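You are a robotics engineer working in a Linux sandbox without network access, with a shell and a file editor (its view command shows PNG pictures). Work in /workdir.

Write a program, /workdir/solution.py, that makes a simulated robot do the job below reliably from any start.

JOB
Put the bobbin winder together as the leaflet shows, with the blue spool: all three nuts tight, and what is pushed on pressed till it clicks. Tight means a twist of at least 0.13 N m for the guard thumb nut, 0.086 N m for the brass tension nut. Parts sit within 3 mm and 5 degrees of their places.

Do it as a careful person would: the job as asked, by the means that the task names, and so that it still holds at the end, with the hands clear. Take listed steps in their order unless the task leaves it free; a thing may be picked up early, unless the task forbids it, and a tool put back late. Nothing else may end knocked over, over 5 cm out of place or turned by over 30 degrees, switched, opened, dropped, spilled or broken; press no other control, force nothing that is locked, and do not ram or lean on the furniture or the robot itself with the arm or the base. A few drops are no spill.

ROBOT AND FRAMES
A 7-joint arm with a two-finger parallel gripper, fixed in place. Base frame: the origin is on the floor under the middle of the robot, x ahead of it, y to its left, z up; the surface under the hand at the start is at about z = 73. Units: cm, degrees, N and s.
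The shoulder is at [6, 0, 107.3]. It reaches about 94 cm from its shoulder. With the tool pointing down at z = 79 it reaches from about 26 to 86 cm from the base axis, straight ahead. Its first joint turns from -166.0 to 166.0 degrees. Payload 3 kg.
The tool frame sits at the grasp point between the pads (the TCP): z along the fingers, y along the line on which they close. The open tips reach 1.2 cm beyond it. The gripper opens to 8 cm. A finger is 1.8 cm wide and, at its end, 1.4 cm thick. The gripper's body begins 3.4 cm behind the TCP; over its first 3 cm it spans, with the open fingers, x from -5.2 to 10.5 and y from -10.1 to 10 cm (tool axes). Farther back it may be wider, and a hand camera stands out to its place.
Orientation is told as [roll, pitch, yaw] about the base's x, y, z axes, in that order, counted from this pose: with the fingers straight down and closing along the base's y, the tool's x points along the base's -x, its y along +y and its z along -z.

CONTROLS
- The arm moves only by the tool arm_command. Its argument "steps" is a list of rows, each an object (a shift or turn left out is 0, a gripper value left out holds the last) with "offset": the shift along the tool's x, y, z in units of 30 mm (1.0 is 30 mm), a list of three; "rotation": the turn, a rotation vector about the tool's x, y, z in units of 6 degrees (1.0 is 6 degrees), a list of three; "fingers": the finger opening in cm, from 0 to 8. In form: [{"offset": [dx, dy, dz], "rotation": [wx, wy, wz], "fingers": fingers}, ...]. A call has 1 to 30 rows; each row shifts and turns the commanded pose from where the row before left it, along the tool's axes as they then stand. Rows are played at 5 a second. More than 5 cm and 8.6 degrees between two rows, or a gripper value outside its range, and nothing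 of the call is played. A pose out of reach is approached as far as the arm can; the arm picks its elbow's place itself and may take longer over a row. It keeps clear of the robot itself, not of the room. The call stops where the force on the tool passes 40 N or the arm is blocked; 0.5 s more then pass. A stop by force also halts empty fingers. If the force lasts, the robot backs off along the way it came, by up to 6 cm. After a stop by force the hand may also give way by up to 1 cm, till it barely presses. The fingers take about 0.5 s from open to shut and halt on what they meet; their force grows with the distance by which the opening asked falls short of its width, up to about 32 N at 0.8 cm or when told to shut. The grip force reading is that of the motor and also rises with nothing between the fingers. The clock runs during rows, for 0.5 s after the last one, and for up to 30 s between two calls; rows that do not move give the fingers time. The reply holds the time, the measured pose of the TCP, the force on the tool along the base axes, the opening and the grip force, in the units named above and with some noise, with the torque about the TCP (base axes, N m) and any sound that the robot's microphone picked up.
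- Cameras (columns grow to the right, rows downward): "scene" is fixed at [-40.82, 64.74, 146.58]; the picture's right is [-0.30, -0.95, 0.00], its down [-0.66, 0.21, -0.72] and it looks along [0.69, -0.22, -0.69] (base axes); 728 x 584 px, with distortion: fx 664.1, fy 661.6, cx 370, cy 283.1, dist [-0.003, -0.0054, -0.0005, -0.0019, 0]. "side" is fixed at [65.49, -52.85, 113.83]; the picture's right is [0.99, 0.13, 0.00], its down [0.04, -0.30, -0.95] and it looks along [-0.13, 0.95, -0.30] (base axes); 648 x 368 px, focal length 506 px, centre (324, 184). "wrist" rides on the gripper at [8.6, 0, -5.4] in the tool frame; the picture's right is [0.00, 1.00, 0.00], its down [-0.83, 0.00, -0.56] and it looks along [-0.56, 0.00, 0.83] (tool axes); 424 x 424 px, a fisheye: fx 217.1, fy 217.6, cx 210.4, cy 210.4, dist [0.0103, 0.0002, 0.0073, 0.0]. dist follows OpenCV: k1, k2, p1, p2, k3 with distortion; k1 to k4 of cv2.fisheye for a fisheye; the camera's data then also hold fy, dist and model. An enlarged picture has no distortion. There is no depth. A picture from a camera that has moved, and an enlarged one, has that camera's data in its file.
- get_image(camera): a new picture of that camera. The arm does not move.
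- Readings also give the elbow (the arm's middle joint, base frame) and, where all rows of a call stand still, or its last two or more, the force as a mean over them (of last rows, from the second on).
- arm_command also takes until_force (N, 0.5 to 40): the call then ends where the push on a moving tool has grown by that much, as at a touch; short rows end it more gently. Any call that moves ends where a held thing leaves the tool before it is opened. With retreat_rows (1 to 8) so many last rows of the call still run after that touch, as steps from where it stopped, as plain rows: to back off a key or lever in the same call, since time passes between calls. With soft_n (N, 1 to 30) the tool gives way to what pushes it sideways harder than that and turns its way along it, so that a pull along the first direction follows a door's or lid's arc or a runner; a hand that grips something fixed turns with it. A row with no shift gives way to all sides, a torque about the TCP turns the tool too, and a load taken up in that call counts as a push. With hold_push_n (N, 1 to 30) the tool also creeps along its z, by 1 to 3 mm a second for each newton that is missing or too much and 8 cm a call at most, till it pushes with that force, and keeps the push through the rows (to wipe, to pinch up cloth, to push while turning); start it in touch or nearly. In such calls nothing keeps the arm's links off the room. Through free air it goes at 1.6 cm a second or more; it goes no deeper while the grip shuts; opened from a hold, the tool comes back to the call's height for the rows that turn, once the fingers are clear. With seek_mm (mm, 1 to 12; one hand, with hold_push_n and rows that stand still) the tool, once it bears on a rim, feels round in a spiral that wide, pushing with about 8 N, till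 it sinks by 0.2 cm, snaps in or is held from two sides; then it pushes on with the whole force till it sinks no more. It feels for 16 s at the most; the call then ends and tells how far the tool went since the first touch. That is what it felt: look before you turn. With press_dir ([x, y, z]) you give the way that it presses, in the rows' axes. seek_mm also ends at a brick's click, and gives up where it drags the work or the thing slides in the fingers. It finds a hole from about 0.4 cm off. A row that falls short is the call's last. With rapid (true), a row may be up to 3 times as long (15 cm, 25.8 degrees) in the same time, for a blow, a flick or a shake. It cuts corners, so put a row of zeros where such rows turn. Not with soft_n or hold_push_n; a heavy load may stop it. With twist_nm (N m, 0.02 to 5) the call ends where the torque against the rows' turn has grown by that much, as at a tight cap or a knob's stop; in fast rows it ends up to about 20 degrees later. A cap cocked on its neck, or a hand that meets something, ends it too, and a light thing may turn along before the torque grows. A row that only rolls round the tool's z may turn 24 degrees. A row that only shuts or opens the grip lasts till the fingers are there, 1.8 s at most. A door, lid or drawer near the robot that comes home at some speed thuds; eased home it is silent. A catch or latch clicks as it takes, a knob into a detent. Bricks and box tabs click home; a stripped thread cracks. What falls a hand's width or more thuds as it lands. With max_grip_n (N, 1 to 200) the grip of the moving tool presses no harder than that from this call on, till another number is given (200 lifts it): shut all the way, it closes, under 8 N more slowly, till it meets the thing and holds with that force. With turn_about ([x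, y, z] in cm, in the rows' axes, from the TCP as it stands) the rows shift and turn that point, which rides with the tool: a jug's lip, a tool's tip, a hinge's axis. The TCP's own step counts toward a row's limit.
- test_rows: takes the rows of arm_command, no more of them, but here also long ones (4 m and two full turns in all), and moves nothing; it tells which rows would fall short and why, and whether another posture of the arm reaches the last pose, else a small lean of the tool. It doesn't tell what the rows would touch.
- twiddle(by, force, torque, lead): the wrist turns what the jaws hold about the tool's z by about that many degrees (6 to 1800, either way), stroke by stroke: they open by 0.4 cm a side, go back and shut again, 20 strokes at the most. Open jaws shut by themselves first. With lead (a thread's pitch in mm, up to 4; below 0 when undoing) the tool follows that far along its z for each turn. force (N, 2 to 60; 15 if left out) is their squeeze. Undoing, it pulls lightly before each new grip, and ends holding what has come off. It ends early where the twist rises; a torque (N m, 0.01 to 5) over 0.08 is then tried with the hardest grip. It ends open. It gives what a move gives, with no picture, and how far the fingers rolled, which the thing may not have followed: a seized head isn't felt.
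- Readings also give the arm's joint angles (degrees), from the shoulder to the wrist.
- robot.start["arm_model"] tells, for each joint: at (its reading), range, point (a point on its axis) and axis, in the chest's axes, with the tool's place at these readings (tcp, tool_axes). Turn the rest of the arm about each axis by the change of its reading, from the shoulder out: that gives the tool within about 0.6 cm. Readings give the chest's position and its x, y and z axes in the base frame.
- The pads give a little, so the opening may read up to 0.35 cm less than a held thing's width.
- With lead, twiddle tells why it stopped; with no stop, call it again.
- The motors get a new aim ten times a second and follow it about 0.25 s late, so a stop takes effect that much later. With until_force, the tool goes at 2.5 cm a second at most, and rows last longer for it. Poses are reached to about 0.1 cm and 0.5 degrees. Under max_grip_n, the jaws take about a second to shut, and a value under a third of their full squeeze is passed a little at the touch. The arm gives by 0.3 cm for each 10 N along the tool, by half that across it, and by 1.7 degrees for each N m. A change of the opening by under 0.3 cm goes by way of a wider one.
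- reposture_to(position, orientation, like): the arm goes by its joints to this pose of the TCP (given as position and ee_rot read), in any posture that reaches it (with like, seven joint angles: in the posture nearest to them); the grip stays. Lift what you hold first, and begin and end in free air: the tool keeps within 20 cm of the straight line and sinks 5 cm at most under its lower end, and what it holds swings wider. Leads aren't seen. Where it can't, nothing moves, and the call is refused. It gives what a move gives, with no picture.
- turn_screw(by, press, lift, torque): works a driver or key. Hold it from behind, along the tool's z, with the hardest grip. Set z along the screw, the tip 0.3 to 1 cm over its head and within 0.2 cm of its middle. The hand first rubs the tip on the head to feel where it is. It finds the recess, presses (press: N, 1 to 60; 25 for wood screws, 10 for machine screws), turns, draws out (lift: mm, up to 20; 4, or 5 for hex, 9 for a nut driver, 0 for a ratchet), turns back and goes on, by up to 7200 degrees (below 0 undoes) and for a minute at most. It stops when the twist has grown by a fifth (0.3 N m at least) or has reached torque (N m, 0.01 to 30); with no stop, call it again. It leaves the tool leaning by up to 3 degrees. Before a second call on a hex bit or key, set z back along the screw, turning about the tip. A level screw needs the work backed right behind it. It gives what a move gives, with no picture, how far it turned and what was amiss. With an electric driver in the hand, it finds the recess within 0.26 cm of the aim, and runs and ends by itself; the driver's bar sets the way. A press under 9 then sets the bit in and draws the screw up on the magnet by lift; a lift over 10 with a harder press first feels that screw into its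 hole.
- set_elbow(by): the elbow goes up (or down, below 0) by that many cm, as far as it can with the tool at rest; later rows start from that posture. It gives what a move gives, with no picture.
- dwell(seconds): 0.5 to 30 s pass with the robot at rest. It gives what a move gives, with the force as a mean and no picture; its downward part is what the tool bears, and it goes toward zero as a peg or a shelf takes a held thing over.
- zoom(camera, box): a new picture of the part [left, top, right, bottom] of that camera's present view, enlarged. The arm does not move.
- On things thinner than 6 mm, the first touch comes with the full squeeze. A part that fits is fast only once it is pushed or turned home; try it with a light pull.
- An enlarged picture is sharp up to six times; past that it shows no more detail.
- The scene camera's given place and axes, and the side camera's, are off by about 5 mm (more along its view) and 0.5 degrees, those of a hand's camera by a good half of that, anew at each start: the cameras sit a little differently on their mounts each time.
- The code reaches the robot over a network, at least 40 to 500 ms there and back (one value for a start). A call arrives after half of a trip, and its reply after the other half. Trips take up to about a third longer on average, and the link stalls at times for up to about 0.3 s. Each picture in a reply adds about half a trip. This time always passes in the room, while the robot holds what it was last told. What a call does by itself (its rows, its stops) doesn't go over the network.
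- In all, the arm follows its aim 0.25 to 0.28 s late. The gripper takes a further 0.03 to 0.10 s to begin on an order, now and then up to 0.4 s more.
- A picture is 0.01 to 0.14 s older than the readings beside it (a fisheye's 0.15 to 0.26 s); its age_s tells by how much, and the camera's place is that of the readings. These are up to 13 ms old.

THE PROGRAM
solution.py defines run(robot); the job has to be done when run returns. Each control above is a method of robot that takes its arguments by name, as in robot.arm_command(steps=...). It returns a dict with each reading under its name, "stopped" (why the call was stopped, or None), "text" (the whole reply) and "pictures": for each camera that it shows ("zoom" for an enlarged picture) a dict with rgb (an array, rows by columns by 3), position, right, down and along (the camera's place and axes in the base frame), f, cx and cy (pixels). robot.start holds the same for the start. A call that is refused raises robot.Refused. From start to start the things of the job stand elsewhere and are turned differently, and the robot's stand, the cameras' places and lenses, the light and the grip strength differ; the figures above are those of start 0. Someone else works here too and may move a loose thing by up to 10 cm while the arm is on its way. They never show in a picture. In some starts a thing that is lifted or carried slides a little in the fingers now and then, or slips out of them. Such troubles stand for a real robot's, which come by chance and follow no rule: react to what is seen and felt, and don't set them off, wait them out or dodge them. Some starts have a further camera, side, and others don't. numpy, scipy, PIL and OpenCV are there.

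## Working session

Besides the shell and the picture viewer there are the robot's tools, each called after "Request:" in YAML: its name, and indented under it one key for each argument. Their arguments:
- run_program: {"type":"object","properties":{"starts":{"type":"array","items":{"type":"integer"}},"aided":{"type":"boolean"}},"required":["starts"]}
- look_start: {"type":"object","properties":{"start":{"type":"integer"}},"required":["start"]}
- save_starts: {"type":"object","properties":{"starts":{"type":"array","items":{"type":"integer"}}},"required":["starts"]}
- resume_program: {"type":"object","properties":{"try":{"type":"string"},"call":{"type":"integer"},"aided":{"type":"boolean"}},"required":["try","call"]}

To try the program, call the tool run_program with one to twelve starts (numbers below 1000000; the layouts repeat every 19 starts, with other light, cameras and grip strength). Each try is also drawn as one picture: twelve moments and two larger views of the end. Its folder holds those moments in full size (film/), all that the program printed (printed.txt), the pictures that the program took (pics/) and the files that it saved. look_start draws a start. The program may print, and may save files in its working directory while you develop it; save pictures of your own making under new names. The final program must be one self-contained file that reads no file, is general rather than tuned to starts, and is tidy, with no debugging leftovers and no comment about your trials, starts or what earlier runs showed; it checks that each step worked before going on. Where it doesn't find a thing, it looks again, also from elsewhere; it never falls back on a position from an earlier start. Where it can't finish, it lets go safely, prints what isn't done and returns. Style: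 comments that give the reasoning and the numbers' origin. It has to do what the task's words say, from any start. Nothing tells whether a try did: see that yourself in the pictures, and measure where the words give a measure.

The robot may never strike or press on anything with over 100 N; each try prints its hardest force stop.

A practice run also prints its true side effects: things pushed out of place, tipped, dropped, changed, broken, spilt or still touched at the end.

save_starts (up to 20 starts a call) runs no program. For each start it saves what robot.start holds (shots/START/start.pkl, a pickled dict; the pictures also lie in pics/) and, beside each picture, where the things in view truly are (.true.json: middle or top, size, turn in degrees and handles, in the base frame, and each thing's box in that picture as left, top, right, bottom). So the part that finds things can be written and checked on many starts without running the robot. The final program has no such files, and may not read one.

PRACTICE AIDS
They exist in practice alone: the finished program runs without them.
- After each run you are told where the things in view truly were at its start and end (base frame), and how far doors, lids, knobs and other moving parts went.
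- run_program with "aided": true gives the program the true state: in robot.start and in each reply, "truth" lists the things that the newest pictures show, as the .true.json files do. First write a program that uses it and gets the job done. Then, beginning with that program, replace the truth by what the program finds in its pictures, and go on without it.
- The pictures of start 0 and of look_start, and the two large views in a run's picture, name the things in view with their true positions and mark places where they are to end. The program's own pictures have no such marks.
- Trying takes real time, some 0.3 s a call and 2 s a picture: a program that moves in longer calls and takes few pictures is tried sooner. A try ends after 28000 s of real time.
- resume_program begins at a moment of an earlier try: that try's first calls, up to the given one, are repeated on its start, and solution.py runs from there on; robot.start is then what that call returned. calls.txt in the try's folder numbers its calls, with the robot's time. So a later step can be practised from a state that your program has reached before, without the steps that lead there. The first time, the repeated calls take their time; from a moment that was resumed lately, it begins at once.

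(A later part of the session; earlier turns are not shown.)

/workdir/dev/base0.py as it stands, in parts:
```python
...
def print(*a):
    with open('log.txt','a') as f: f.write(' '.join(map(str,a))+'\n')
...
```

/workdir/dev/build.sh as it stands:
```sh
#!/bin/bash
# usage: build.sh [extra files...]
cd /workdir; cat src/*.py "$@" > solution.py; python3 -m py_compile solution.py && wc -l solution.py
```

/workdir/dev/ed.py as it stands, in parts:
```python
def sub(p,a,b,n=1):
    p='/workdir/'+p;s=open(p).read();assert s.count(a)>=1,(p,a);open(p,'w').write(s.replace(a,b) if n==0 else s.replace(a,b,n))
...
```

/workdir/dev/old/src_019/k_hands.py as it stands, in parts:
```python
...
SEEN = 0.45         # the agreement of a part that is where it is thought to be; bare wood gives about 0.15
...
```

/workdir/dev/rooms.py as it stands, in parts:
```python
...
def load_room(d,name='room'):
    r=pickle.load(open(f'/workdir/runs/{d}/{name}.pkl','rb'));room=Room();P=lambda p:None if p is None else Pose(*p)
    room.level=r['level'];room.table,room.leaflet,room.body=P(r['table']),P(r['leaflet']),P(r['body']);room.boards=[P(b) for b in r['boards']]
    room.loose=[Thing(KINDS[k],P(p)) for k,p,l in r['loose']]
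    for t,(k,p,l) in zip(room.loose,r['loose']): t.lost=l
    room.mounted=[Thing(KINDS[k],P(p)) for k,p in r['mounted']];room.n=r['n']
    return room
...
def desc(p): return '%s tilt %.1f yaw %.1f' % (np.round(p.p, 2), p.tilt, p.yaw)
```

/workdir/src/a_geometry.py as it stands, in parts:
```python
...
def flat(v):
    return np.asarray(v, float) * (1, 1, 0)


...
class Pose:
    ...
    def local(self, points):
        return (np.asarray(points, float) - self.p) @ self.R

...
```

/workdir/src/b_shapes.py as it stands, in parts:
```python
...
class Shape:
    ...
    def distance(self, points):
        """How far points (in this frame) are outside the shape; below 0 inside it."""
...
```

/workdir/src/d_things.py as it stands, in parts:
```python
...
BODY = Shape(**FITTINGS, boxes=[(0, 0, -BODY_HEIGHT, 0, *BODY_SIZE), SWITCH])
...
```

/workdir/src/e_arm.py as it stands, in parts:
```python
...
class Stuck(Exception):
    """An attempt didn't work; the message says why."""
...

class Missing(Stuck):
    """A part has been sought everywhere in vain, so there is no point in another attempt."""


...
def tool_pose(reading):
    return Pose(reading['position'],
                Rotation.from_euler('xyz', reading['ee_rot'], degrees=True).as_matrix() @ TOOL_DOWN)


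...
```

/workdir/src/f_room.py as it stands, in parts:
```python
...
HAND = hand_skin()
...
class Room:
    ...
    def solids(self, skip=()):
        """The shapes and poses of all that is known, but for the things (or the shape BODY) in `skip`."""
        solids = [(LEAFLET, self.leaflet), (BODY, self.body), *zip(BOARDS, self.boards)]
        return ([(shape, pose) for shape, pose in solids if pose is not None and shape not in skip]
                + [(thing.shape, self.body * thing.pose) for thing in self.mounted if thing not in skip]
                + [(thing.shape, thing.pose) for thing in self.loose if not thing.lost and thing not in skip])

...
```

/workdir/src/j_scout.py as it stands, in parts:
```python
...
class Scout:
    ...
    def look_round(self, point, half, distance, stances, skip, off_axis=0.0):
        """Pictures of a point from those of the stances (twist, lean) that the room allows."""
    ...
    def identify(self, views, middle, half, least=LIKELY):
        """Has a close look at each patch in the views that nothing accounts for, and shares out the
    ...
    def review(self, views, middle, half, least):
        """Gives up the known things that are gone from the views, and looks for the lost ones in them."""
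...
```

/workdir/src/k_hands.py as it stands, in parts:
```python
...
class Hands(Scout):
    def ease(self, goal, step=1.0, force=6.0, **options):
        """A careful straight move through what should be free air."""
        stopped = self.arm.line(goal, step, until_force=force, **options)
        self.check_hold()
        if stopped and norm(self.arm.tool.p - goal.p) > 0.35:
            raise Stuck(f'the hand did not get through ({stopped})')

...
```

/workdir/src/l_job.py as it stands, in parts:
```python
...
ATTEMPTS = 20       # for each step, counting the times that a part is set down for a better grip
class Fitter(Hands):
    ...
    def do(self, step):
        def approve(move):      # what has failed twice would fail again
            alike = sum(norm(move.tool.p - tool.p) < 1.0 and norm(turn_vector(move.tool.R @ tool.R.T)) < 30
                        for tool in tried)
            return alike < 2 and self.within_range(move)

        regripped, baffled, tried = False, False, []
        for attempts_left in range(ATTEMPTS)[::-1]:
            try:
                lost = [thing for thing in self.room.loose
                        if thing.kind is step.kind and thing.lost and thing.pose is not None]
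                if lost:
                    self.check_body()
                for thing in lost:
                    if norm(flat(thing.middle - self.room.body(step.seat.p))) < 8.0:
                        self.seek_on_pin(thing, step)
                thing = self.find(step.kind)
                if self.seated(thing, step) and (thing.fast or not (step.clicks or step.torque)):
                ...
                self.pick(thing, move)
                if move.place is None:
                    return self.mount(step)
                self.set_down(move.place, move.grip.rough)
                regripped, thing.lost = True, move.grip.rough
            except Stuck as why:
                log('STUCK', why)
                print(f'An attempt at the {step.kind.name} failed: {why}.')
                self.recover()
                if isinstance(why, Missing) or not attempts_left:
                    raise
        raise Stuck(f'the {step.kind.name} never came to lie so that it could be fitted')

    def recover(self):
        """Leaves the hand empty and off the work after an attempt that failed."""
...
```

```bash
cd /workdir; awk '/^STEP 1 /{s=1} /^STEP 2 /{s=0} s' runs/035_start201/log.txt | cut -c1-200 | grep -v "test True" | sed "s/\['mean force[^]]*\]'\]//" | awk 'NR>10' | head -70
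```

```text
   #159 t=402 mv {'steps': 4, 'until_force': 6.0}  [44.71, 31.62, 76.08] [-0.2, 7.1, -15.3] F [0.4, 1.1, -0.7] gap 3.61 0.0 
   #160 t=404 mv {'steps': 5, 'until_force': 6.0}  [44.77, 31.7, 74.98] [0.0, 7.0, -15.2] F [-1.1, -0.4, 1.6] gap 3.61 0.0 ["stopped in row 5: the force on the tool changed by as much as was asked; th
STUCK the hand did not get through (stopped in row 5: the force on the tool changed by as much as was asked; the commanded pose now lies on the row's line, as far along as the tool got)
   #161 t=405 mv {'steps': 3}  [44.77, 31.69, 74.98] [0.0, 7.0, -15.2] F [-1.2, 0.6, 1.2] gap 3.61 0.1 
MOVE motor pulley [44.61 31.71 73.07] tilt 0.0 yaw 89.8 r 49.97 (0.0, 1.2) (False, np.int64(75), -7, 0, 0, 0) None
   #164 t=408 mv {'steps': 13} f=3.60 [44.73, 31.63, 84.46] [-0.2, 7.1, -15.3] F [-0.9, -0.7, 0.0] gap 3.61 0.0 
   #165 look pick [44.61 31.71 73.67] 2.17
MEASURE motor pulley [44.64 31.7  73.07] tilt 0.0 yaw 89.8 moved [ 0.03 -0.01  0.  ] 0.93
   #166 t=409 mv {'steps': 1} f=3.60 [44.74, 31.64, 84.47] [0.1, 7.1, -14.9] F [0.6, -0.4, 0.5] gap 3.61 0.0 
   #167 t=413 mv {'steps': 8, 'until_force': 6.0}  [44.66, 31.72, 79.01] [0.1, 7.1, -14.9] F [0.9, -0.9, 0.5] gap 3.61 0.0 
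   #168 look pick [44.64 31.7  73.67] 2.17
MEASURE motor pulley [44.62 31.71 73.07] tilt 0.0 yaw 89.8 moved [-0.02  0.02 -0.  ] 0.95
   #169 t=414 mv {'steps': 1} f=3.60 [44.66, 31.72, 79.01] [0.1, 7.1, -14.9] F [0.3, 0.1, -0.2] gap 3.61 0.2 
   #170 t=416 mv {'steps': 3, 'until_force': 6.0}  [44.83, 31.65, 76.05] [0.0, 6.7, -14.9] F [0.3, -1.3, -0.2] gap 3.61 0.0 
   #171 t=417 mv {'steps': 5, 'until_force': 6.0}  [44.69, 31.76, 74.94] [0.1, 6.6, -14.9] F [-0.5, 0.3, 0.8] gap 3.61 0.0 ["stopped in row 5: the force on the tool changed by as much as was asked; th
STUCK the hand did not get through (stopped in row 5: the force on the tool changed by as much as was asked; the commanded pose now lies on the row's line, as far along as the tool got)
   #172 t=418 mv {'steps': 3}  [44.7, 31.77, 74.94] [0.0, 6.7, -14.9] F [-0.2, 0.2, 1.0] gap 3.61 0.1 
MOVE motor pulley [44.62 31.71 73.07] tilt 0.0 yaw 89.8 r 49.97 (0.0, 1.2) (False, np.int64(240), 7, 0, 0, 0) None
   #175 t=425 mv {'steps': 30} f=3.60 [44.64, 31.67, 84.5] [0.1, -7.0, 150.0] F [0.3, -0.1, -0.6] gap 3.61 0.0 
   #176 t=427 mv {'steps': 3}  [44.64, 31.67, 84.5] [0.1, -7.0, 150.0] F [-0.2, -0.4, 0.4] gap 3.61 0.1 
   #177 look pick [44.62 31.71 73.67] 2.17
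MEASURE motor pulley [44.68 31.65 73.07] tilt 0.0 yaw 89.8 moved [ 0.06 -0.07 -0.  ] 0.93
   #178 t=428 mv {'steps': 1} f=3.60 [44.88, 31.62, 84.54] [0.0, -7.0, 150.0] F [0.1, 0.1, 1.1] gap 3.61 0.1 
   #179 t=431 mv {'steps': 8, 'until_force': 6.0}  [44.74, 31.49, 79.04] [0.1, -7.0, 150.0] F [0.3, -0.2, -0.5] gap 3.61 0.1 
   #180 look pick [44.68 31.65 73.67] 2.17
MEASURE motor pulley [44.67 31.63 73.07] tilt 0.0 yaw 89.8 moved [-0.01 -0.02 -0.  ] 0.91
   #181 t=432 mv {'steps': 1} f=3.60 [44.74, 31.61, 78.92] [0.1, -7.0, 150.0] F [0.1, 0.6, -0.1] gap 3.61 0.0 
   #182 t=434 mv {'steps': 3, 'until_force': 6.0}  [44.7, 31.62, 75.98] [0.1, -7.0, 150.0] F [0.4, -0.5, 0.1] gap 3.61 0.0 
   #183 t=436 mv {'steps': 4, 'until_force': 6.0}  [44.87, 31.58, 74.92] [0.0, -7.0, 150.0] F [0.1, -0.2, 0.8] gap 3.61 0.0 ["stopped in row 4: the force on the tool changed by as much as was asked; t
STUCK the hand did not get through (stopped in row 4: the force on the tool changed by as much as was asked; the commanded pose now lies on the row's line, as far along as the tool got)
   #184 t=437 mv {'steps': 3}  [44.87, 31.58, 74.93] [0.1, -7.0, 150.0] F [0.3, -0.6, 0.8] gap 3.61 0.0 
MOVE motor pulley [44.67 31.63 73.07] tilt 0.0 yaw 89.8 r 49.96 (0.0, 1.2) (False, np.int64(240), 7, 0, 0, 0) None
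   #187 t=440 mv {'steps': 13} f=3.60 [44.79, 31.6, 84.43] [0.1, -7.0, 150.0] F [0.4, 0.6, 1.0] gap 3.61 0.0 
   #188 look pick [44.67 31.63 73.67] 2.17
MEASURE motor pulley [44.65 31.64 73.07] tilt 0.0 yaw 89.8 moved [-0.02  0.01  0.  ] 0.94
   #189 t=441 mv {'steps': 1} f=3.60 [44.68, 31.63, 84.54] [0.1, -7.0, 150.0] F [0.4, 0.4, -0.6] gap 3.61 0.0 
   #190 t=445 mv {'steps': 8, 'until_force': 6.0}  [44.64, 31.53, 79.07] [0.1, -7.0, 150.0] F [-0.2, -0.7, 0.2] gap 3.61 0.0 
   #191 look pick [44.65 31.64 73.67] 2.17
MEASURE motor pulley [44.7  31.62 73.07] tilt 0.0 yaw 89.8 moved [ 0.05 -0.02 -0.  ] 0.88
   #192 t=446 mv {'steps': 1} f=3.60 [44.78, 31.6, 79.06] [0.1, -7.0, 150.0] F [0.7, -0.5, 1.0] gap 3.61 0.1 
   #193 t=448 mv {'steps': 4, 'until_force': 6.0}  [44.83, 31.59, 75.96] [0.1, -7.0, 150.0] F [0.4, -0.2, -0.2] gap 3.61 0.0 
   #194 t=449 mv {'steps': 4, 'until_force': 6.0}  [44.87, 31.59, 74.94] [0.0, -6.9, 150.0] F [1.6, 0.6, 2.2] gap 3.61 0.1 ["stopped in row 4: the force on the tool changed by as much as was asked; th
STUCK the hand did not get through (stopped in row 4: the force on the tool changed by as much as was asked; the commanded pose now lies on the row's line, as far along as the tool got)
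   #195 t=450 mv {'steps': 3}  [44.86, 31.6, 74.95] [0.1, -6.9, 150.0] F [-0.1, -0.4, 0.0] gap 3.61 0.1 
MOVE motor pulley [44.7  31.62 73.07] tilt 0.0 yaw 89.8 r 49.97 (0.0, 1.2) (False, np.int64(180), 0, 0, 0, 0) None
   #198 t=455 mv {'steps': 20} f=3.60 [44.71, 31.61, 84.44] [0.0, -0.3, 89.9] F [0.3, 1.5, 0.6] gap 3.61 0.1 
   #199 look pick [44.7  31.62 73.67] 2.17
MEASURE motor pulley [44.61 31.64 73.07] tilt 0.0 yaw 89.8 moved [-0.09  0.02  0.  ] 0.93
   #200 t=456 mv {'steps': 1} f=3.60 [44.61, 31.67, 84.46] [0.2, 0.2, 89.9] F [0.2, -0.4, 0.6] gap 3.61 0.0 
   #201 t=460 mv {'steps': 8, 'until_force': 6.0}  [44.69, 31.58, 79.08] [0.2, 0.2, 89.9] F [0.3, 0.2, -0.3] gap 3.61 0.0 
   #202 look pick [44.61 31.64 73.67] 2.17
MEASURE motor pulley [44.62 31.65 73.07] tilt 0.0 yaw 89.8 moved [ 0.01  0.01 -0.  ] 0.95
   #203 t=461 mv {'steps': 1} f=3.60 [44.56, 31.73, 79.1] [0.0, -0.3, 90.5] F [-0.4, 0.8, 0.4] gap 3.61 0.0 
   #204 t=463 mv {'steps': 4, 'until_force': 6.0}  [44.66, 31.59, 75.93] [0.0, -0.3, 89.9] F [-0.6, 0.1, -0.5] gap 3.61 0.1 
   #205 t=464 mv {'steps': 4, 'until_force': 6.0}  [44.62, 31.62, 74.57] [-0.3, 0.3, 89.9] F [-0.1, 0.1, -0.2] gap 3.61 0.1 
   #206 t=465 mv {'steps': 2} f=0.00 [44.62, 31.61, 74.57] [-0.3, 0.3, 89.9] F [-0.2, 0.5, 0.3] gap 1.93 35.8 
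GRIP motor pulley 1.93 2.0 35.8 miss [ 0.   -0.03  0.05] [ 0.   -0.01  0.  ]
   #207 t=467 mv {'steps': 4, 'until_force': 15.0}  [44.51, 31.61, 77.53] [-0.3, 0.3, 89.9] F [0.7, -0.2, 0.0] gap 1.93 35.7 
   #209 t=471 mv {'steps': 16}  [56.45, 44.5, 84.36] [-0.1, 0.1, 120.5] F [-0.2, 0.4, -0.2] gap 1.93 36.3 
   #210 look body [56.23 44.55 77.47] 9.0
BODY [ 0.03 -0.   -0.  ] 0.07 0.77 546
   #211 t=474 mv {'steps': 6, 'until_force': 6.0}  [56.25, 44.55, 81.89] [0.0, 0.1, 120.5] F [-0.6, -0.5, -0.4] gap 1.93 35.5 
   #212 look guide [56.26 44.55 78.1 ] 2.5
GUIDE [-0.03  0.   -0.  ] 0.78 121
   #213 look hold [56.23 44.58 80.99] 1.77
HOLD motor pulley [-0.01  0.04 -0.01] [-0.25 -0.1  -0.  ] 0.97
   #214 t=475 mv {'steps': 1}  [56.26, 44.55, 81.89] [-0.1, 0.1, 120.5] F [0.5, -0.2, 0.9] gap 1.93 35.6 
   #215 t=476 mv {'steps': 3, 'until_force': 6.0}  [56.24, 44.55, 81.12] [0.0, 0.8, 120.5] F [-0.6, 0.5, -0.8] gap 1.93 35.9 
   #216 t=478 mv {'steps': 3, 'until_force': 6.0}  [56.24, 44.56, 80.48] [-0.1, 0.1, 120.5] F [-0.5, 0.6, 0.2] gap 1.93 36.1 
MISS [-0.04  0.03  0.1 ]
```

```bash
cd /workdir; grep -n -B12 -A22 "^HAND = " src/*.py | cut -c1-160; cat > /tmp/t4.py <<'EOF'
exec(open('/workdir/dev/rooms.py').read())
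for run in ('035_start201','035_start144','035_start220'):
  room=load_room(run,'room1')
  for th in room.loose:
    if 'spool' in th.kind.name: print(th.kind.name,desc(th.pose))
room=load_room('035_start201','room1')
for p,r in (([44.77,31.7,74.98],[0,7,-15.2]),([44.87,31.58,74.92],[0,-7,150])):
    tool=tool_pose({'position':p,'ee_rot':r})
    for shape,at in room.solids([]):
        d=shape.distance(at.local(tool(HAND)))
        if d.min()<2.5: print(at.p.round(1),d.min().round(2),HAND[d.argmin()], tool.local(at.p))
EOF
python3 /tmp/t4.py; grep "^MOVE motor" runs/03[345]_start{144,163,182,220}/log.txt 2>/dev/null
```

```text
src/f_room.py-13-
src/f_room.py-14-def hand_skin():
src/f_room.py-15-    """Points on the hand behind the fingers, in the tool's frame, as the side camera shows it."""
src/f_room.py-16-    palm = box_skin((-1.9, 1.9), (-10.2, 10.2), (-10.8, -3.5), 0.7)
src/f_room.py-17-    palm[:, 0] *= np.interp(palm[:, 2], (-10.8, -3.5), (2.7 / 1.9, 1.0))
src/f_room.py-18-    corners = np.array([(9.6, -5.0), (10.9, -7.0), (8.8, -8.5), (7.5, -6.6), (9.6, -5.0), (8.8, -8.5), (2.7, -9.2)])
src/f_room.py-19-    camera = [(x, y, z) for a, b in zip(corners, corners[1:]) for x, z in np.linspace(a, b, 6) for y in (-1.4, 0, 1.4)]
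src/f_room.py-20-    wrist = [circle(0, 0, z, 5.0, 1.5)[0] for z in np.arange(-11, -26, -2.0)]
src/f_room.py-21-    return np.vstack([palm, camera, box_skin((-5.2, -2.9), (-2, 2), (-8.3, -4.5), 0.9),
src/f_room.py-22-                      box_skin((-2.5, 2.5), (-8.8, 10.7), (-14.5, -10.8), 1.9), *wrist])
src/f_room.py-23-
src/f_room.py-24-
src/f_room.py:25:HAND = hand_skin()
src/f_room.py-26-
src/f_room.py-27-
src/f_room.py-28-@functools.cache
src/f_room.py-29-def finger_skin(gap):
src/f_room.py-30-    """Points on the fingers at an opening; what touches reaches the task's 1.2 cm beyond the TCP."""
src/f_room.py-31-    return np.vstack([box_skin((-min(a, 0.9), min(a, 0.9)), (y - b, y + b), (z0, TIP if z1 > 0 else z1), 0.45)
src/f_room.py-32-                      for _, y, z0, z1, a, b in finger_shape(gap).boxes])
src/f_room.py-33-
src/f_room.py-34-
src/f_room.py-35-@functools.cache
src/f_room.py-36-def assembly(mounted, above):
src/f_room.py-37-    """One shape, in the body's frame, for what its fittings and some mounted things have above a height."""
src/f_room.py-38-    pieces, boxes = [BODY_TOP.pieces], [BODY_TOP.boxes]
src/f_room.py-39-    for thing in mounted:
src/f_room.py-40-        x, y, z = thing.pose.p
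src/f_room.py-41-        pieces.append(thing.shape.pieces + (x, y, z, z, 0, 0))
src/f_room.py-42-        boxes.append(thing.shape.boxes + (x, y, z, z, 0, 0))
src/f_room.py-43-    solids = [[(x, y, max(z0, above), z1, a, b) for x, y, z0, z1, a, b in np.vstack(rows) if z1 > above + 0.05]
src/f_room.py-44-              for rows in (pieces, boxes)]
src/f_room.py-45-    return Shape(*solids, BODY_TOP.holes)
src/f_room.py-46-
src/f_room.py-47-
spool pin [41.67 53.78 73.91] tilt 1.2 yaw 64.0
blue spool [40.96 36.01 73.03] tilt 0.5 yaw 76.3
spool cap [48.8  68.72 73.69] tilt 23.8 yaw 92.6
green spool [38.8  70.66 73.84] tilt 1.4 yaw 87.2
spool pin [41.69 53.75 73.97] tilt 0.9 yaw 95.0
blue spool [41.03 36.03 73.13] tilt 0.4 yaw 92.2
spool cap [48.89 68.8  73.75] tilt 23.9 yaw 92.5
green spool [38.79 70.68 73.89] tilt 0.6 yaw 91.1
spool pin [41.59 53.63 74.12] tilt 0.1 yaw -41.6
blue spool [41.03 35.99 73.11] tilt 0.4 yaw 98.7
spool cap [48.86 68.79 73.71] tilt 23.9 yaw 92.6
green spool [38.84 70.69 73.87] tilt 1.1 yaw 86.0
[41. 36. 73.] 1.74 [ 1.9  3.4 -3.5] [4.531 3.157 2.52 ]
[41. 36. 73.] 1.69 [-4.433 -2.    -4.5  ] [-5.326 -1.879  2.557]
runs/033_start144/log.txt:MOVE motor pulley [44.69 31.72 73.14] tilt 0.3 yaw 90.6 r 50.03 (0.0, 1.2) (False, np.int64(75), -7, 0, 0, 0) None
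runs/034_start144/log.txt:MOVE motor pulley [44.7  31.74 73.14] tilt 0.1 yaw 90.5 r 50.05 (0.0, 1.2) (False, np.int64(75), -7, 0, 0, 0) None
runs/035_start144/log.txt:MOVE motor pulley [44.68 31.74 73.13] tilt 0.4 yaw 90.4 r 50.03 (0.0, 1.2) (False, np.int64(75), -7, 0, 0, 0) None
runs/034_start163/log.txt:MOVE motor pulley [44.69 31.69 73.05] tilt 0.3 yaw 90.4 r 50.01 (0.0, 1.2) (False, np.int64(75), -7, 0, 0, 0) None
runs/034_start182/log.txt:MOVE motor pulley [44.65 31.65 73.08] tilt 0.2 yaw 90.2 r 49.95 (0.0, 1.2) (False, np.int64(75), -7, 0, 0, 0) None
runs/035_start220/log.txt:MOVE motor pulley [44.66 31.7  73.1 ] tilt 0.3 yaw 90.1 r 49.99 (0.0, 1.2) (False, np.int64(75), -7, 0, 0, 0) None
```

```bash
cd /workdir; awk '/^STEP 1 /{s=1} /^STEP 2 /{s=0} s' runs/035_start220/log.txt | cut -c1-200 | grep -v "test True" | sed "s/\['mean force[^]]*\]'\]//" | awk 'NR>10' | head -6;  awk '/^STEP 1 /{s=1} /^STEP 2 /{s=0} s' runs/035_start144/log.txt | cut -c1-200 | grep -v "test True" | sed "s/\['mean force[^]]*\]'\]//" | awk 'NR>10' | head -6; grep -n "^ *160\b\|^ *194\b" runs/035_start201/calls.txt | cut -c1-600; ls runs/035_start201/pics | head -5; ls runs/035_start201/pics | wc -l; cat dev/show.py
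```

```text
   #122 t=257 mv {'steps': 3, 'until_force': 6.0}  [44.69, 31.65, 76.09] [-0.2, 7.1, -15.0] F [-0.4, 0.5, 0.1] gap 3.61 0.0 
   #123 t=258 mv {'steps': 5, 'until_force': 6.0}  [44.8, 31.75, 74.43] [-0.2, 7.1, -15.0] F [-0.6, 0.5, -0.6] gap 3.61 0.0 
   #124 t=260 mv {'steps': 2} f=0.00 [44.8, 31.75, 74.42] [-0.2, 7.1, -15.0] F [-0.1, 0.4, -0.5] gap 1.81 40.1 
GRIP motor pulley 1.81 2.0 40.1 miss [ 0.    0.09 -0.1 ] [ 0.    0.   -0.01]
   #125 t=261 mv {'steps': 4, 'until_force': 15.0}  [44.79, 31.72, 77.45] [-0.2, 7.1, -15.0] F [-0.4, 0.4, -0.2] gap 1.81 40.1 
   #127 t=268 mv {'steps': 29}  [56.19, 44.59, 84.22] [-0.1, 7.1, 120.1] F [-0.6, -0.5, -0.2] gap 1.81 40.2 
   #124 t=261 mv {'steps': 4, 'until_force': 6.0}  [44.79, 31.72, 75.91] [0.2, 6.8, -15.0] F [-0.5, -0.1, -0.2] gap 3.58 0.0 
   #125 t=262 mv {'steps': 4, 'until_force': 6.0}  [44.74, 31.68, 74.5] [0.2, 6.8, -15.0] F [0.0, 0.8, -0.5] gap 3.58 0.1 
   #126 t=263 mv {'steps': 2} f=0.00 [44.74, 31.67, 74.5] [0.2, 6.8, -15.0] F [-0.2, -0.2, 0.0] gap 1.78 44.3 
GRIP motor pulley 1.78 2.0 44.3 miss [-0.09  0.01 -0.05] [ 0.   -0.01  0.  ]
   #127 t=265 mv {'steps': 4, 'until_force': 15.0}  [44.78, 31.62, 77.52] [0.2, 6.8, -15.0] F [-0.5, -0.4, 0.3] gap 1.78 44.1 
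   #129 t=272 mv {'steps': 29}  [56.2, 44.74, 84.22] [0.1, 6.9, 120.7] F [0.3, 0.8, -0.9] gap 1.78 44.3 
160:160 403.5 s arm_command
194:194 449.1 s arm_command
000_scene.json
000_scene.png
000_side.json
000_side.png
000_wrist.json
426
# usage: show.py RUN n1 n2 ... -> /tmp/a.png
import sys,pickle,cv2,numpy as np
from PIL import Image
ims=[]
for a in sys.argv[2:]:
    d=pickle.load(open('/workdir/runs/%s/v/%04d.pkl'%(sys.argv[1],int(a)),'rb'));im=cv2.imdecode(d['rgb'],1);im=cv2.resize(im,(424,424))
    cv2.putText(im,a+' '+d['tag'],(4,16),0,.55,(255,255,0),1);ims.append(im)
while len(ims)>3 and len(ims)%3: ims.append(0*ims[0])
Image.fromarray(np.vstack([np.hstack(ims[i:i+3]) for i in range(0,len(ims),3)])).save('/tmp/a.png')
```

```bash
cd /workdir; ls runs/035_start201/pics | sed -n '1,400p' | grep png | tr '\n' ' ' | cut -c1-1500; python3 dev/show.py 035_start201 165 168 177 180 199 202
```

```text
000_scene.png 000_side.png 000_wrist.png 003_zoom.png 004_zoom.png 006_zoom.png 007_zoom.png 010_zoom.png 011_zoom.png 013_zoom.png 014_zoom.png 017_zoom.png 018_zoom.png 020_zoom.png 021_zoom.png 024_zoom.png 025_zoom.png 027_zoom.png 028_zoom.png 031_zoom.png 032_zoom.png 036_zoom.png 037_zoom.png 040_zoom.png 041_zoom.png 044_zoom.png 045_zoom.png 048_zoom.png 050_zoom.png 053_zoom.png 054_zoom.png 057_zoom.png 058_zoom.png 062_zoom.png 066_zoom.png 070_zoom.png 073_zoom.png 076_zoom.png 079_zoom.png 082_zoom.png 086_zoom.png 090_zoom.png 092_zoom.png 095_zoom.png 098_zoom.png 1009_zoom.png 100_zoom.png 102_zoom.png 105_zoom.png 108_zoom.png 110_zoom.png 113_zoom.png 115_zoom.png 118_zoom.png 120_zoom.png 123_zoom.png 126_zoom.png 129_zoom.png 131_zoom.png 134_zoom.png 137_zoom.png 141_zoom.png 143_zoom.png 145_zoom.png 148_zoom.png 151_zoom.png 155_zoom.png 157_zoom.png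 162_zoom.png 165_zoom.png 173_zoom.png 175_zoom.png 176_zoom.png 184_zoom.png 188_zoom.png 192_zoom.png 200_zoom.png 203_zoom.png 213_zoom.png 216_zoom.png 224_zoom.png 227_zoom.png 236_zoom.png 239_zoom.png 247_zoom.png 250_zoom.png 251_zoom.png 258_zoom.png 263_zoom.png 267_zoom.png 290_zoom.png 292_zoom.png 295_zoom.png 297_zoom.png 299_zoom.png 303_zoom.png 306_zoom.png 315_zoom.png 317_zoom.png 318_zoom.png 325_zoom.png 329_zoom.png 333_zoom.png 341_zoom.png 343_zoom.png 344_zoom.png 414_zoom.png 418_zoom.png 421_zoom.png 429_zoom.png 431_zoom.png 432_zoom.png 503_zoom.png 507_zoom.png 510_zoom.png 52
```

View /tmp/a.png

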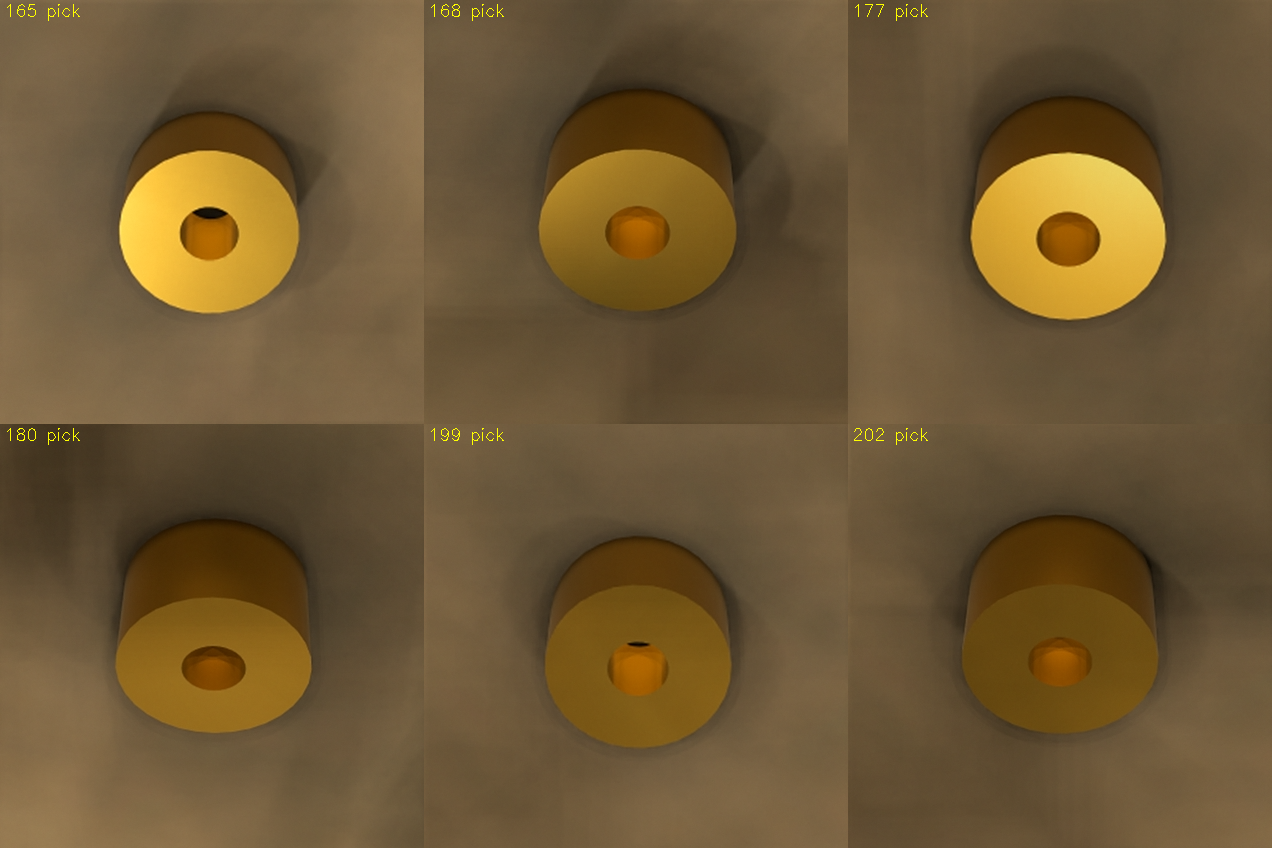

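View /workdir/runs/035_start201/pics/000_scene.png

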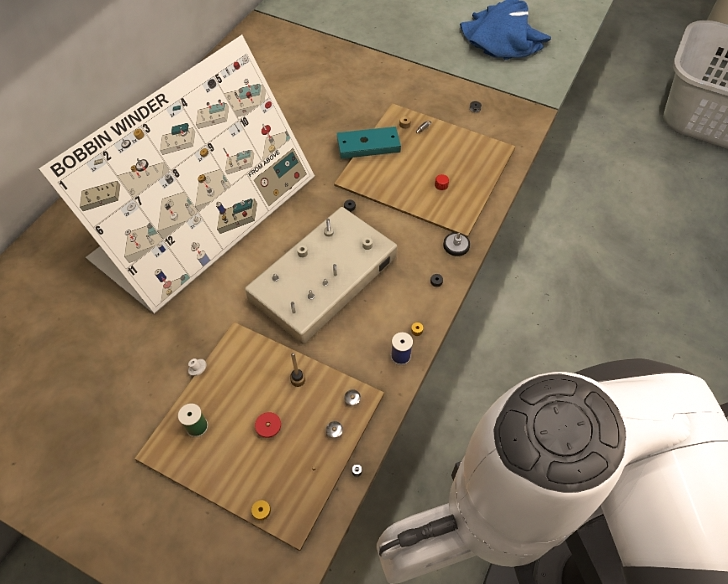

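```bash
cd /workdir; grep -n "blue spool" runs/035_start201/log.txt | cut -c1-200 | tail -12; python3 - <<'EOF'
import json
for s in (144,201,220):
    d=json.load(open(f'/workdir/runs/035_start{s}/pics/000_wrist.json'));print({k:d[k] for k in d if k not in('rgb',)})
EOF
```

```text
95:SEED [41.19 35.87 74.07] 2.8 [('blue spool', 0.87, 0), ('green spool', 0.34, 0), ('drive wheel', 0.14, 1)]
119:SEED [39.39 71.87 74.07] 4.5 [('green spool', 0.75, 1), ('blue spool', 0.08, 1)]
687:REVIEW blue spool -0.25
693:SEED [49.18 39.65 74.07] 3.8 [('blue spool', 0.81, 0)]
1167:STEP 14 blue spool call 870 t 1592.3 cpu 156.23
1170:MOVE blue spool [49.17 38.67 73.01] tilt 0.8 yaw 77.3 r 57.96 (0.2, 5.0) (False, np.int64(135), 0, 0, 0, 0) None
1173:MEASURE blue spool [49.09 38.63 73.07] tilt 0.0 yaw 77.3 moved [-0.08 -0.03  0.05] 0.84
1177:MEASURE blue spool [49.07 38.62 73.07] tilt 0.0 yaw 77.3 moved [-0.02 -0.02 -0.  ] 0.77
1182:GRIP blue spool 3.27 3.3 36.0 miss [-0.06 -0.05 -0.04] [0.   0.01 0.  ]
1192:HOLD blue spool [-0.08  0.06  0.01] [-0.29 -0.57 -0.  ] 0.83
1203:SEAT blue spool [-0.01 -0.04 -0.02] 24.43 0.85
{'position': [27.75, 13.52, 111.21], 'right': [0.0003, 1.0, 0.001], 'down': [0.8271, -0.0009, 0.562], 'along': [0.562, 0.0007, -0.8271], 'f': 217.1, 'cx': 210.4, 'cy': 210.4, 'fy': 217.6, 'dist': [0.0103, 0.0002, 0.0073, 0.0], 'model': 'fisheye', 'age_s': 0.234}
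{'position': [-3.39, 42.51, 112.21], 'right': [-0.0002, 1.0, -0.0018], 'down': [0.8272, 0.0012, 0.5618], 'along': [0.5618, -0.0014, -0.8272], 'f': 217.1, 'cx': 210.4, 'cy': 210.4, 'fy': 217.6, 'dist': [0.0103, 0.0002, 0.0073, 0.0], 'model': 'fisheye', 'age_s': 0.232}
{'position': [0.4, 46.0, 108.39], 'right': [0.0003, 1.0, 0.0008], 'down': [0.8264, -0.0007, 0.5631], 'along': [0.5631, 0.0005, -0.8264], 'f': 217.1, 'cx': 210.4, 'cy': 210.4, 'fy': 217.6, 'dist': [0.0103, 0.0002, 0.0073, 0.0], 'model': 'fisheye', 'age_s': 0.165}
```

```bash
cd /workdir; cat src/j_scout.py
```

```text
# ----------------------------------------------------------------------------------------------
# Getting about and looking round.
# ----------------------------------------------------------------------------------------------

CARRY = 8.0         # the fingers and what they hold travel this far over the table, above any loose part
# Rounds over the table: the TCP's radius, height and lean, and the radius and half size of each picture.
# All are higher than the leaflet, which isn't known yet on the first round.
ROUNDS = [(58, 106, -15, [(46, 17), (75, 19)]), (66, 106, -28, [(52, 16), (78, 18)]),
          (50, 104, -10, [(40, 16), (68, 20)])]


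class Scout:
    """Keeps the picture of the room up to date, and takes the hand through it."""

    def __init__(self, robot):
        self.arm, self.room = Arm(robot), Room()
        self.held = None                # a thing whose pose counts from the tool's
        self.firm_gap = 0.0             # the opening at which the fingers met it
        # The scene camera is aimed at the work, which tells where to start looking.
        scene = camera_pose(robot.start['pictures']['scene'])
        self.facing = azimuth(scene.p + scene.axis * (TABLE - scene.p[2]) / scene.axis[2])
        self.rounds = 0

    def dropped(self):
        return self.held is not None and self.arm.gap < 0.07        # the post's wire, the thinnest thing, gives 0.12

    def slipped(self):
        """Whether the held part is gone or only caught by something thinner, as a disc by its faces."""
        return self.dropped() or self.held is not None and self.arm.gap < self.firm_gap - 0.45

    def check_hold(self):
        if self.slipped():
            raise Stuck(f'the {self.held.kind.name} slipped ' + ('out' if self.dropped() else 'in the fingers'))

    def bulk(self):
        """Points on all that moves with the tool, in its frame, with the fingers at any opening."""
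        load = [self.held.pose(self.held.shape.corners)] if self.held else []
        return np.vstack([HAND, finger_skin(8.0), finger_skin(2.0), *load])

    def route(self, goal):
        """The legs of a way straight up, round the robot and straight down, no higher than needed; None if
        there is none. The arm lags by 0.25 s, so two still rows keep it from cutting a corner."""
        start, bulk, room = self.arm.aim, self.bulk(), self.room

        def free(pose):
            points = pose(bulk)
            return points[:, 2].min() > room.level + CARRY and room.clearance(points, enough=2.0) >= 1.5

        def lifted(pose, height, widest):
            inward = max(0.0, radius(pose.p) - widest) * heading(azimuth(pose.p))
            return pose.shifted(Z * max(0.0, height - pose.p[2]) - inward)

        for widest, height in itertools.product((np.inf, 60.0), room.level + np.arange(CARRY + 1.5, 40, 2.5)):
            up, over = lifted(start, height, widest), lifted(goal, height, widest)
            # A load is drawn in first, so that it stays over ground where the hand can work.
            inner = lifted(up, height, max(68.0, radius(over.p)) if self.held else np.inf)
            across = arc(up, inner) + arc(inner, over)
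            if all(within_reach(pose, -0.2) for pose in across) and all(map(free, [up, *across][::-1])):
                return straight(start, up) + [up] * 2, across + [over] * 2, straight(over, goal)
        return None

    def go(self, goal, fingers=None, rest=3):
        """Takes the hand to a pose. The fingers change their opening once they are up in free air."""
        arm, legs = self.arm, self.route(goal)
        hampered = legs and (arm.strained or arm.backward) and not arm.reaches(sum(legs, []))
        if hampered or (legs and arm.backward and not self.held):
            log('NOTE unwind', arm.reading['joint angles'])
            arm.unwind()
            legs = self.route(goal)
        if legs is None:
            raise Stuck('there is no free way for the hand')
        up, across, down = legs
        stopped = arm.follow(up + across + down, fingers, rest, len(up))
        self.check_hold()
        if stopped or norm(arm.tool.p - goal.p) > 1.0:
            raise Stuck(f'the hand did not arrive ({stopped or "out of reach"})')
        arm.raise_elbow()

    def look(self, point, half, skip=()):
        view = self.arm.look(point, half)
        view.blockers = self.room.solids(skip)
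        if self.held and self.held not in skip:
            view.blockers.append((self.held.shape, self.arm.tool * self.held.pose))
        return view

    def face(self, point, distance, twist=0.0, lean=0.0, off_axis=0.0, skip=()):
        """Takes the camera to where it sees a point, as near to the wished stance as the room allows."""
        changes = sorted(itertools.product((0, 25, -25, 55, -55, 90, -90, 135, 180), (0, 12, -12, 25, -25), (1, 1.3)),
                         key=lambda c: abs(c[0]) / 25 + abs(c[1]) / 12 + 5 * (c[2] - 1))
        bulk, around = self.bulk(), point + np.array([X, -X, Y, -Y]) * 0.8
        for blind in (False, True):
            for more_twist, more_lean, farther in changes:
                pose = self.arm.viewpoint(point, azimuth(point) + twist + more_twist, lean + more_lean,
                                          distance * farther, off_axis)
                eye = (pose * self.arm.lens.mount).p
                hidden = any(shape.hides(at.local(around), at.local(eye)).any() for shape, at in self.room.solids(skip))
                if (within_reach(pose, 1.5) and easy_twist(pose) and (blind or not hidden)
                        and pose(bulk)[:, 2].min() > self.room.level + 12
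                        and self.room.clearance(pose(bulk)) > 2.0 and self.route(pose)):
                    return self.go(pose, None if self.held else 8.0, rest=4)
        raise NoRoom('there is no room to look')

    def look_round(self, point, half, distance, stances, skip, off_axis=0.0):
        """Pictures of a point from those of the stances (twist, lean) that the room allows."""
        views = []
        for twist, lean in stances:
            with contextlib.suppress(NoRoom):
                self.face(point, distance, twist, lean, off_axis, skip)
                views.append(self.look(point, half, skip))
        return views

    def sweep(self):
        """Overlapping pictures of the whole table, from other places each time."""
        r, z, lean, tiles = ROUNDS[self.rounds % len(ROUNDS)]
        directions = self.facing + np.arange(-64, 65, 16) + (0, 6, -6, 3)[self.rounds % 4]
        self.rounds += 1
        if abs(wrap(azimuth(self.arm.tool.p) - directions[-1])) < abs(wrap(azimuth(self.arm.tool.p) - directions[0])):
            directions = directions[::-1]
        views = []
        for direction in directions:
            self.go(hand_pose(flat(SHOULDER) + r * heading(direction) + z * Z, direction, lean), 8.0)
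            views += [self.look(flat(SHOULDER) + at * heading(direction) + self.room.level * Z, half)
                      for at, half in tiles]
        return views

    def survey(self):
        """Finds the furniture and the body, calibrates the camera on the body, then finds the parts."""
        room = self.room
        for _ in ROUNDS * 2:
            room.leaflet, room.boards = None, []
            with contextlib.suppress(Stuck):    # the next round goes other ways
                views = self.sweep()
                self.arm.lens.wood = table_tint(views)
                if not find_furniture(room, views, self.facing):
                    continue
                room.body = find_body(room, views, room.table.p, 60)
                if room.body is not None and self.calibrate():
                    fit_furniture(room, views, 0.4)
                    return self.identify(views, room.table.p, 66)
        raise Stuck('the table with the winder could not be surveyed')

    def calibrate(self):
        """Looks at the body from all round, since the camera's given place is off by more than a pin's play.
        Says whether all the pictures then agree, which they don't if the body was moved meanwhile."""
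        room, pairs = self.room, []
        for twist, lean, distance, off_axis in ((-90, 0, 25, 0), (0, -25, 27, 10), (0, 25, 30, 0), (0, 0, 27, 15),
                                                (90, 0, 25, 0), (180, 0, 25, 0)):
            self.face(room.body.p + Z, distance, twist, lean, off_axis, skip=[BODY])
            pairs.append([self.look(room.body((x, 0, 1)), 6.5, [BODY]) for x in (-5, 5)])
        views = sum(pairs, [])
        rough = calibrate(views, BODY, room.body, (1.0, 0.7, 0.5, 0.3))
        pose = calibrate(views, BODY_TOP, rough, (0.3, 0.2, 0.1, 0.05))
        log('CAL', pose.p, pose.yaw, agreement(views, BODY_TOP, pose), self.arm.lens.error.p, turn_vector(self.arm.lens.error.R))
        if min(agreement(pair, BODY_TOP, pose)[0] for pair in pairs) < SEEN:
            self.arm.lens.error = Pose()
            return False
        room.body, room.level = pose, pose.p[2] - BODY_HEIGHT
        return True

    def identify(self, views, middle, half, least=LIKELY):
        """Has a close look at each patch in the views that nothing accounts for, and shares out the
        lost things among those that are like them by `least`."""
        room = self.room
        evidence = [Evidence(view, room) for view in views]
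        lost = [thing for thing in room.loose if thing.lost]
        kinds = list(dict.fromkeys(thing.kind for thing in lost))
        finds, visited = [], []
        for _ in range(3):      # parts that touch make one patch, so what is left of it gets another look
            patches = [patch for patch in seeds(evidence, room, middle, half)
                       if all(norm(patch[0] - spot) > 1.2 for spot in visited)]
            while patches:
                spot, extent = patches.pop(int(np.argmin([norm(p[0] - self.arm.tool.p) for p in patches])))
                visited.append(spot)
                close, results = [], None
                # Polished steel may mirror the wood, so a doubtful patch is seen from two sides.
                for twist in (0, 120):
                    with contextlib.suppress(NoRoom):
                        self.face(spot, 22.0, twist)
                    TAG[0] = 'seed'
                    close.append(Evidence(self.look(spot, np.clip(extent + 2.0, 3.5, 9.0)), room))
                    for find in finds:
                        close[-1].cover(*likeliest(find)[1:])
                    results = recognise([*close, *evidence], room, kinds, spot, results)
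                    log('SEED', spot, round(extent, 1), [(k.name, round(float(m), 2), int(p.tilt)) for k, (m, p) in sorted(results.items(), key=lambda r: -r[1][0])[:3]])
                    if not 0.25 < likeliest(results)[0] < 0.55:
                        break
                if likeliest(results)[0] > LIKELY:
                    finds.append(results)
                    for item in evidence:
                        item.cover(*likeliest(results)[1:])
        marks = np.array([[results.get(thing.kind, (0.0,))[0] for results in finds] for thing in lost])
        for row, column in zip(*linear_sum_assignment(marks.reshape(len(lost), -1), maximize=True)):
            thing = lost[row]
            if marks[row, column] > least:
                thing.seen(finds[column][thing.kind][1])

    def review(self, views, middle, half, least):
        """Gives up the known things that are gone from the views, and looks for the lost ones in them."""
        for thing in self.room.loose:
            if not thing.lost and norm(flat(thing.middle - middle)) < half:
                evidence = [Evidence(view, self.room, [thing]) for view in views
                            if view.inside(view.project(thing.middle))]
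                mark = likeness(evidence, thing.kind, thing.pose)
                thing.lost = mark is not None and mark < 0.15
                log('REVIEW', thing.kind.name, mark)
        self.identify(views, middle, half, least)

    def find(self, kind):
        """The nearest loose part of a kind. For a lost one it looks where it last was, then on and behind
        the winder, then, if there is no other, everywhere. A doubtful likeness only counts the second time round."""
        room = self.room
        things = [thing for thing in room.loose if thing.kind is kind]
        looks = [(flat(thing.middle) + Z * room.level, 15.0, ((0, 0), (100, -20)))
                 for thing in things if thing.lost and thing.pose is not None]
        looks += [(room.body.p, 22.0, ((-80, -10), (45, -25), (170, -10))), (None, 66.0, ())]
        for least, (spot, half, stances) in [*itertools.product((SEEN, LIKELY), looks), (LIKELY, looks[-1])]:
            if not (all if spot is None or least < SEEN else any)(thing.lost for thing in things):
                break
            TAG[0] = 'find'
            if spot is None:
                self.review(self.sweep(), room.table.p, half, least)
            else:
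                self.review(self.look_round(spot, half, 34.0, stances, [BODY, *room.mounted]), spot, 1.2 * half, least)
        found = [thing for thing in things if not thing.lost]
        if not found:
            raise Missing(f'the {kind.name} is nowhere to be seen')
        return min(found, key=lambda thing: norm(thing.middle - room.body.p))

    def see_body(self, point):
        """Whether the body still stands where it did, by a picture round a point on it. In its place it
        gives an agreement of 0.6 to 0.8; a fit to the wrong edges gives up to 0.55."""
        room, winder = self.room, self.room.winder()
        TAG[0] = 'body'
        view = self.look(point, 9.0, [BODY, *room.mounted])
        pose = fit([view], winder, room.body, RESTING, 0.25)
        mark, count = agreement([view], winder, pose)
        log('BODY', pose.p - room.body.p, pose.yaw - room.body.yaw, mark, count)
        if count < 250:     # most of it is hidden, as behind the guard, so what was known is the better guess
            return count < 60 or (mark > 0.5 and norm(pose.p - room.body.p) < 0.2)
        if mark > 0.58:
            room.body = pose
        return mark > 0.58

    def locate_body(self):
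        """Finds the body anew, looking past what the hand holds."""
        room = self.room
        for stances in (((0, 0), (100, 0)), ((-60, 0), (170, 0))):
            TAG[0] = 'locate'
            views = self.look_round(room.body.p, 20.0, 36.0, stances, [BODY, *room.mounted], 20.0)
            pose = find_body(room, views, room.body.p, 30, [room.body]) if views else None
            log('NOTE locate', pose and (pose.p - room.body.p, pose.yaw - room.body.yaw))
            if pose is not None:
                room.body = pose
                return

    def check_body(self):
        """A mishap may have shifted the body, and then nothing near it would be recognised."""
        def stands():
            self.face(self.room.body.p, 24.0, skip=[BODY, *self.room.mounted])
            return self.see_body(self.room.body.p)

        with contextlib.suppress(NoRoom):
            if not stands():
                self.locate_body()
                stands()
```

```bash
cd /workdir; awk '/^STEP 5 /{s=1} /^STEP 6 /{s=0} s' runs/035_start144/log.txt | cut -c1-200 | sed "s/\['mean force[^]]*\]'\]//" | grep "^MOVE\|^STUCK\|^HOLD\|THREAD\|test False\|^GRIP\|NOTE\|^SEAT" | head -70; awk '/^STEP 2 /{s=1} /^STEP 3 /{s=0} s' runs/035_start220/log.txt | cut -c1-200 | sed "s/\['mean force[^]]*\]'\]//" | grep "^MOVE\|^STUCK\|^HOLD\|THREAD\|test False\|^GRIP\|NOTE\|^SEAT" | head -70
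```

```text
MOVE guide post [89.3  15.23 74.53] tilt 91.1 yaw 30.3 r 84.68 (1.25, 3.5) (True, np.float64(30.947471567995343), 25, 0, 0, 90) [75.85  9.67 74.56] tilt 91.1 yaw -68.3
GRIP guide post 4.58 4.58 42.4 miss [ 0.09 -0.04 -0.05] [0.   0.   0.01]
STUCK the guide post cannot be brought to its place as it is held
MOVE guide post [75.99  9.58 74.5 ] tilt 89.8 yaw -68.5 r 70.64 (1.25, 3.5) (False, np.float64(-248.45459961543526), -53, 0, 0, 0) [63.69 46.73 77.35] tilt 0.0 yaw 120.4
GRIP guide post 1.04 1.2 44.3 miss [0.07 0.03 0.01] [0.   0.   0.01]
THREAD the guide post cannot be brought to its place as it is held
THREAD the guide post cannot be brought to its place as it is held
THREAD the guide post cannot be brought to its place as it is held
STUCK the guide post cannot be brought to its place as it is held
MOVE guide post [74.51 11.09 74.5 ] tilt 89.6 yaw 154.6 r 69.4 (1.25, 3.5) (False, np.float64(-205.14804865505624), -53, 0, 0, 0) [63.71 46.74 77.35] tilt 0.0 yaw 120.4
GRIP guide post 1.04 1.2 43.9 miss [-0.01 -0.05 -0.  ] [-0.01 -0.01  0.04]
HOLD guide post [-0.45 -0.02  0.27] [ -0.03 -12.29  -0.04] 0.63
THREAD the guide post sits otherwise in the fingers than it should
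THREAD the guide post cannot be brought to its place as it is held
THREAD the guide post cannot be brought to its place as it is held
STUCK the guide post cannot be brought to its place as it is held
MOVE guide post [53.72 31.46 73.08] tilt 0.7 yaw 165.4 r 57.16 (1.25, 3.5) (False, np.int64(165), 0, 0, 0, 0) None
GRIP guide post 1.08 1.2 43.7 miss [0.03 0.04 0.1 ] [0. 0. 0.]
HOLD guide post [-0.03  0.    0.05] [-0.5   0.14  0.  ] 0.68
SEAT guide post [-0.01 -0.   -0.01] 1.22 0.79
NOTE close guide post [63.64 46.75 77.45] tilt 0.0 yaw 121.6 [0.83, 0.71]
NOTE post off by 1.31
MOVE wheel guard [89.19 25.98 73.85] tilt 0.3 yaw 81.2 r 87.15 (0.0, 1.9) (True, np.float64(-8.810386870314872), -35, -5, 0, -15) [60.97 24.27 73.11] tilt 0.3 yaw 38.1
GRIP wheel guard 5.77 6.38 40.1 miss [-0.12 -0.01 -0.01] [0.01 0.   0.01]
STUCK the wheel guard cannot be brought to its place as it is held
MOVE wheel guard [78.43  4.08 73.86] tilt 0.2 yaw -52.5 r 72.55 (0.0, 1.9) (False, np.float64(-142.46211443323045), 0, 0, 0, 0) None
GRIP wheel guard 5.75 5.8 40.2 miss [-0.11  0.   -0.01] [-0.01  0.01 -0.03]
HOLD wheel guard [-0.03 -0.03  0.03] [-0.12  0.09  0.  ] 0.83
SEAT wheel guard [-0.02 -0.02 -0.02] 0.24 0.84
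```

```bash
cd /workdir; cat > /tmp/e.py <<'EOF'
exec(open('/workdir/dev/ed.py').read())
sub('src/e_arm.py','''class Missing(Stuck):''','''class Touch(Stuck):
    """The hand has met something in what should be free air."""


class Missing(Stuck):''')
sub('src/k_hands.py',"raise Stuck(f'the hand did not get through ({stopped})')","raise Touch('the hand met something on its way')")
sub('src/j_scout.py','''        self.identify(views, middle, half, least)

    def find(self, kind):''','''        if any(thing.lost for thing in self.room.loose):
            self.identify(views, middle, half, least)

    def look_about(self, point, half, stances=TWO_SIDES, least=SEEN):
        """Reviews what lies within `half` cm of a point."""
        self.review(self.look_round(point, half, 34.0, stances, [BODY, *self.room.mounted]), point, 1.2 * half, least)

    def find(self, kind):''')
sub('src/j_scout.py',"15.0, ((0, 0), (100, -20)))","15.0, TWO_SIDES)")
sub('src/j_scout.py',"self.review(self.look_round(spot, half, 34.0, stances, [BODY, *room.mounted]), spot, 1.2 * half, least)","self.look_about(spot, half, stances, least)")
sub('src/j_scout.py','''          (50, 104, -10, [(40, 16), (68, 20)])]
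''','''          (50, 104, -10, [(40, 16), (68, 20)])]
TWO_SIDES = ((0, 0), (100, -20))    # the hand's twist and lean for two looks, so that one part doesn't hide another
''')
sub('src/l_job.py','''        regripped, baffled, tried = False, False, []
        for attempts_left in range(ATTEMPTS)[::-1]:
            try:
''','''        regripped, baffled, tried, touches = False, False, [], []
        for attempts_left in range(ATTEMPTS)[::-1]:
            try:
                if touches:     # a neighbour may have been moved into the way
                    self.look_about(touches.pop(), 17.0)
''')
sub('src/l_job.py','''                self.recover()
                if isinstance(why, Missing)''','''                if isinstance(why, Touch):
                    touches.append(flat(self.arm.tool.p) + Z * self.room.level)
                self.recover()
                if isinstance(why, Missing)''')
EOF
python3 /tmp/e.py; dev/build.sh dev/hooks.py
```

```text
2786 solution.py
```

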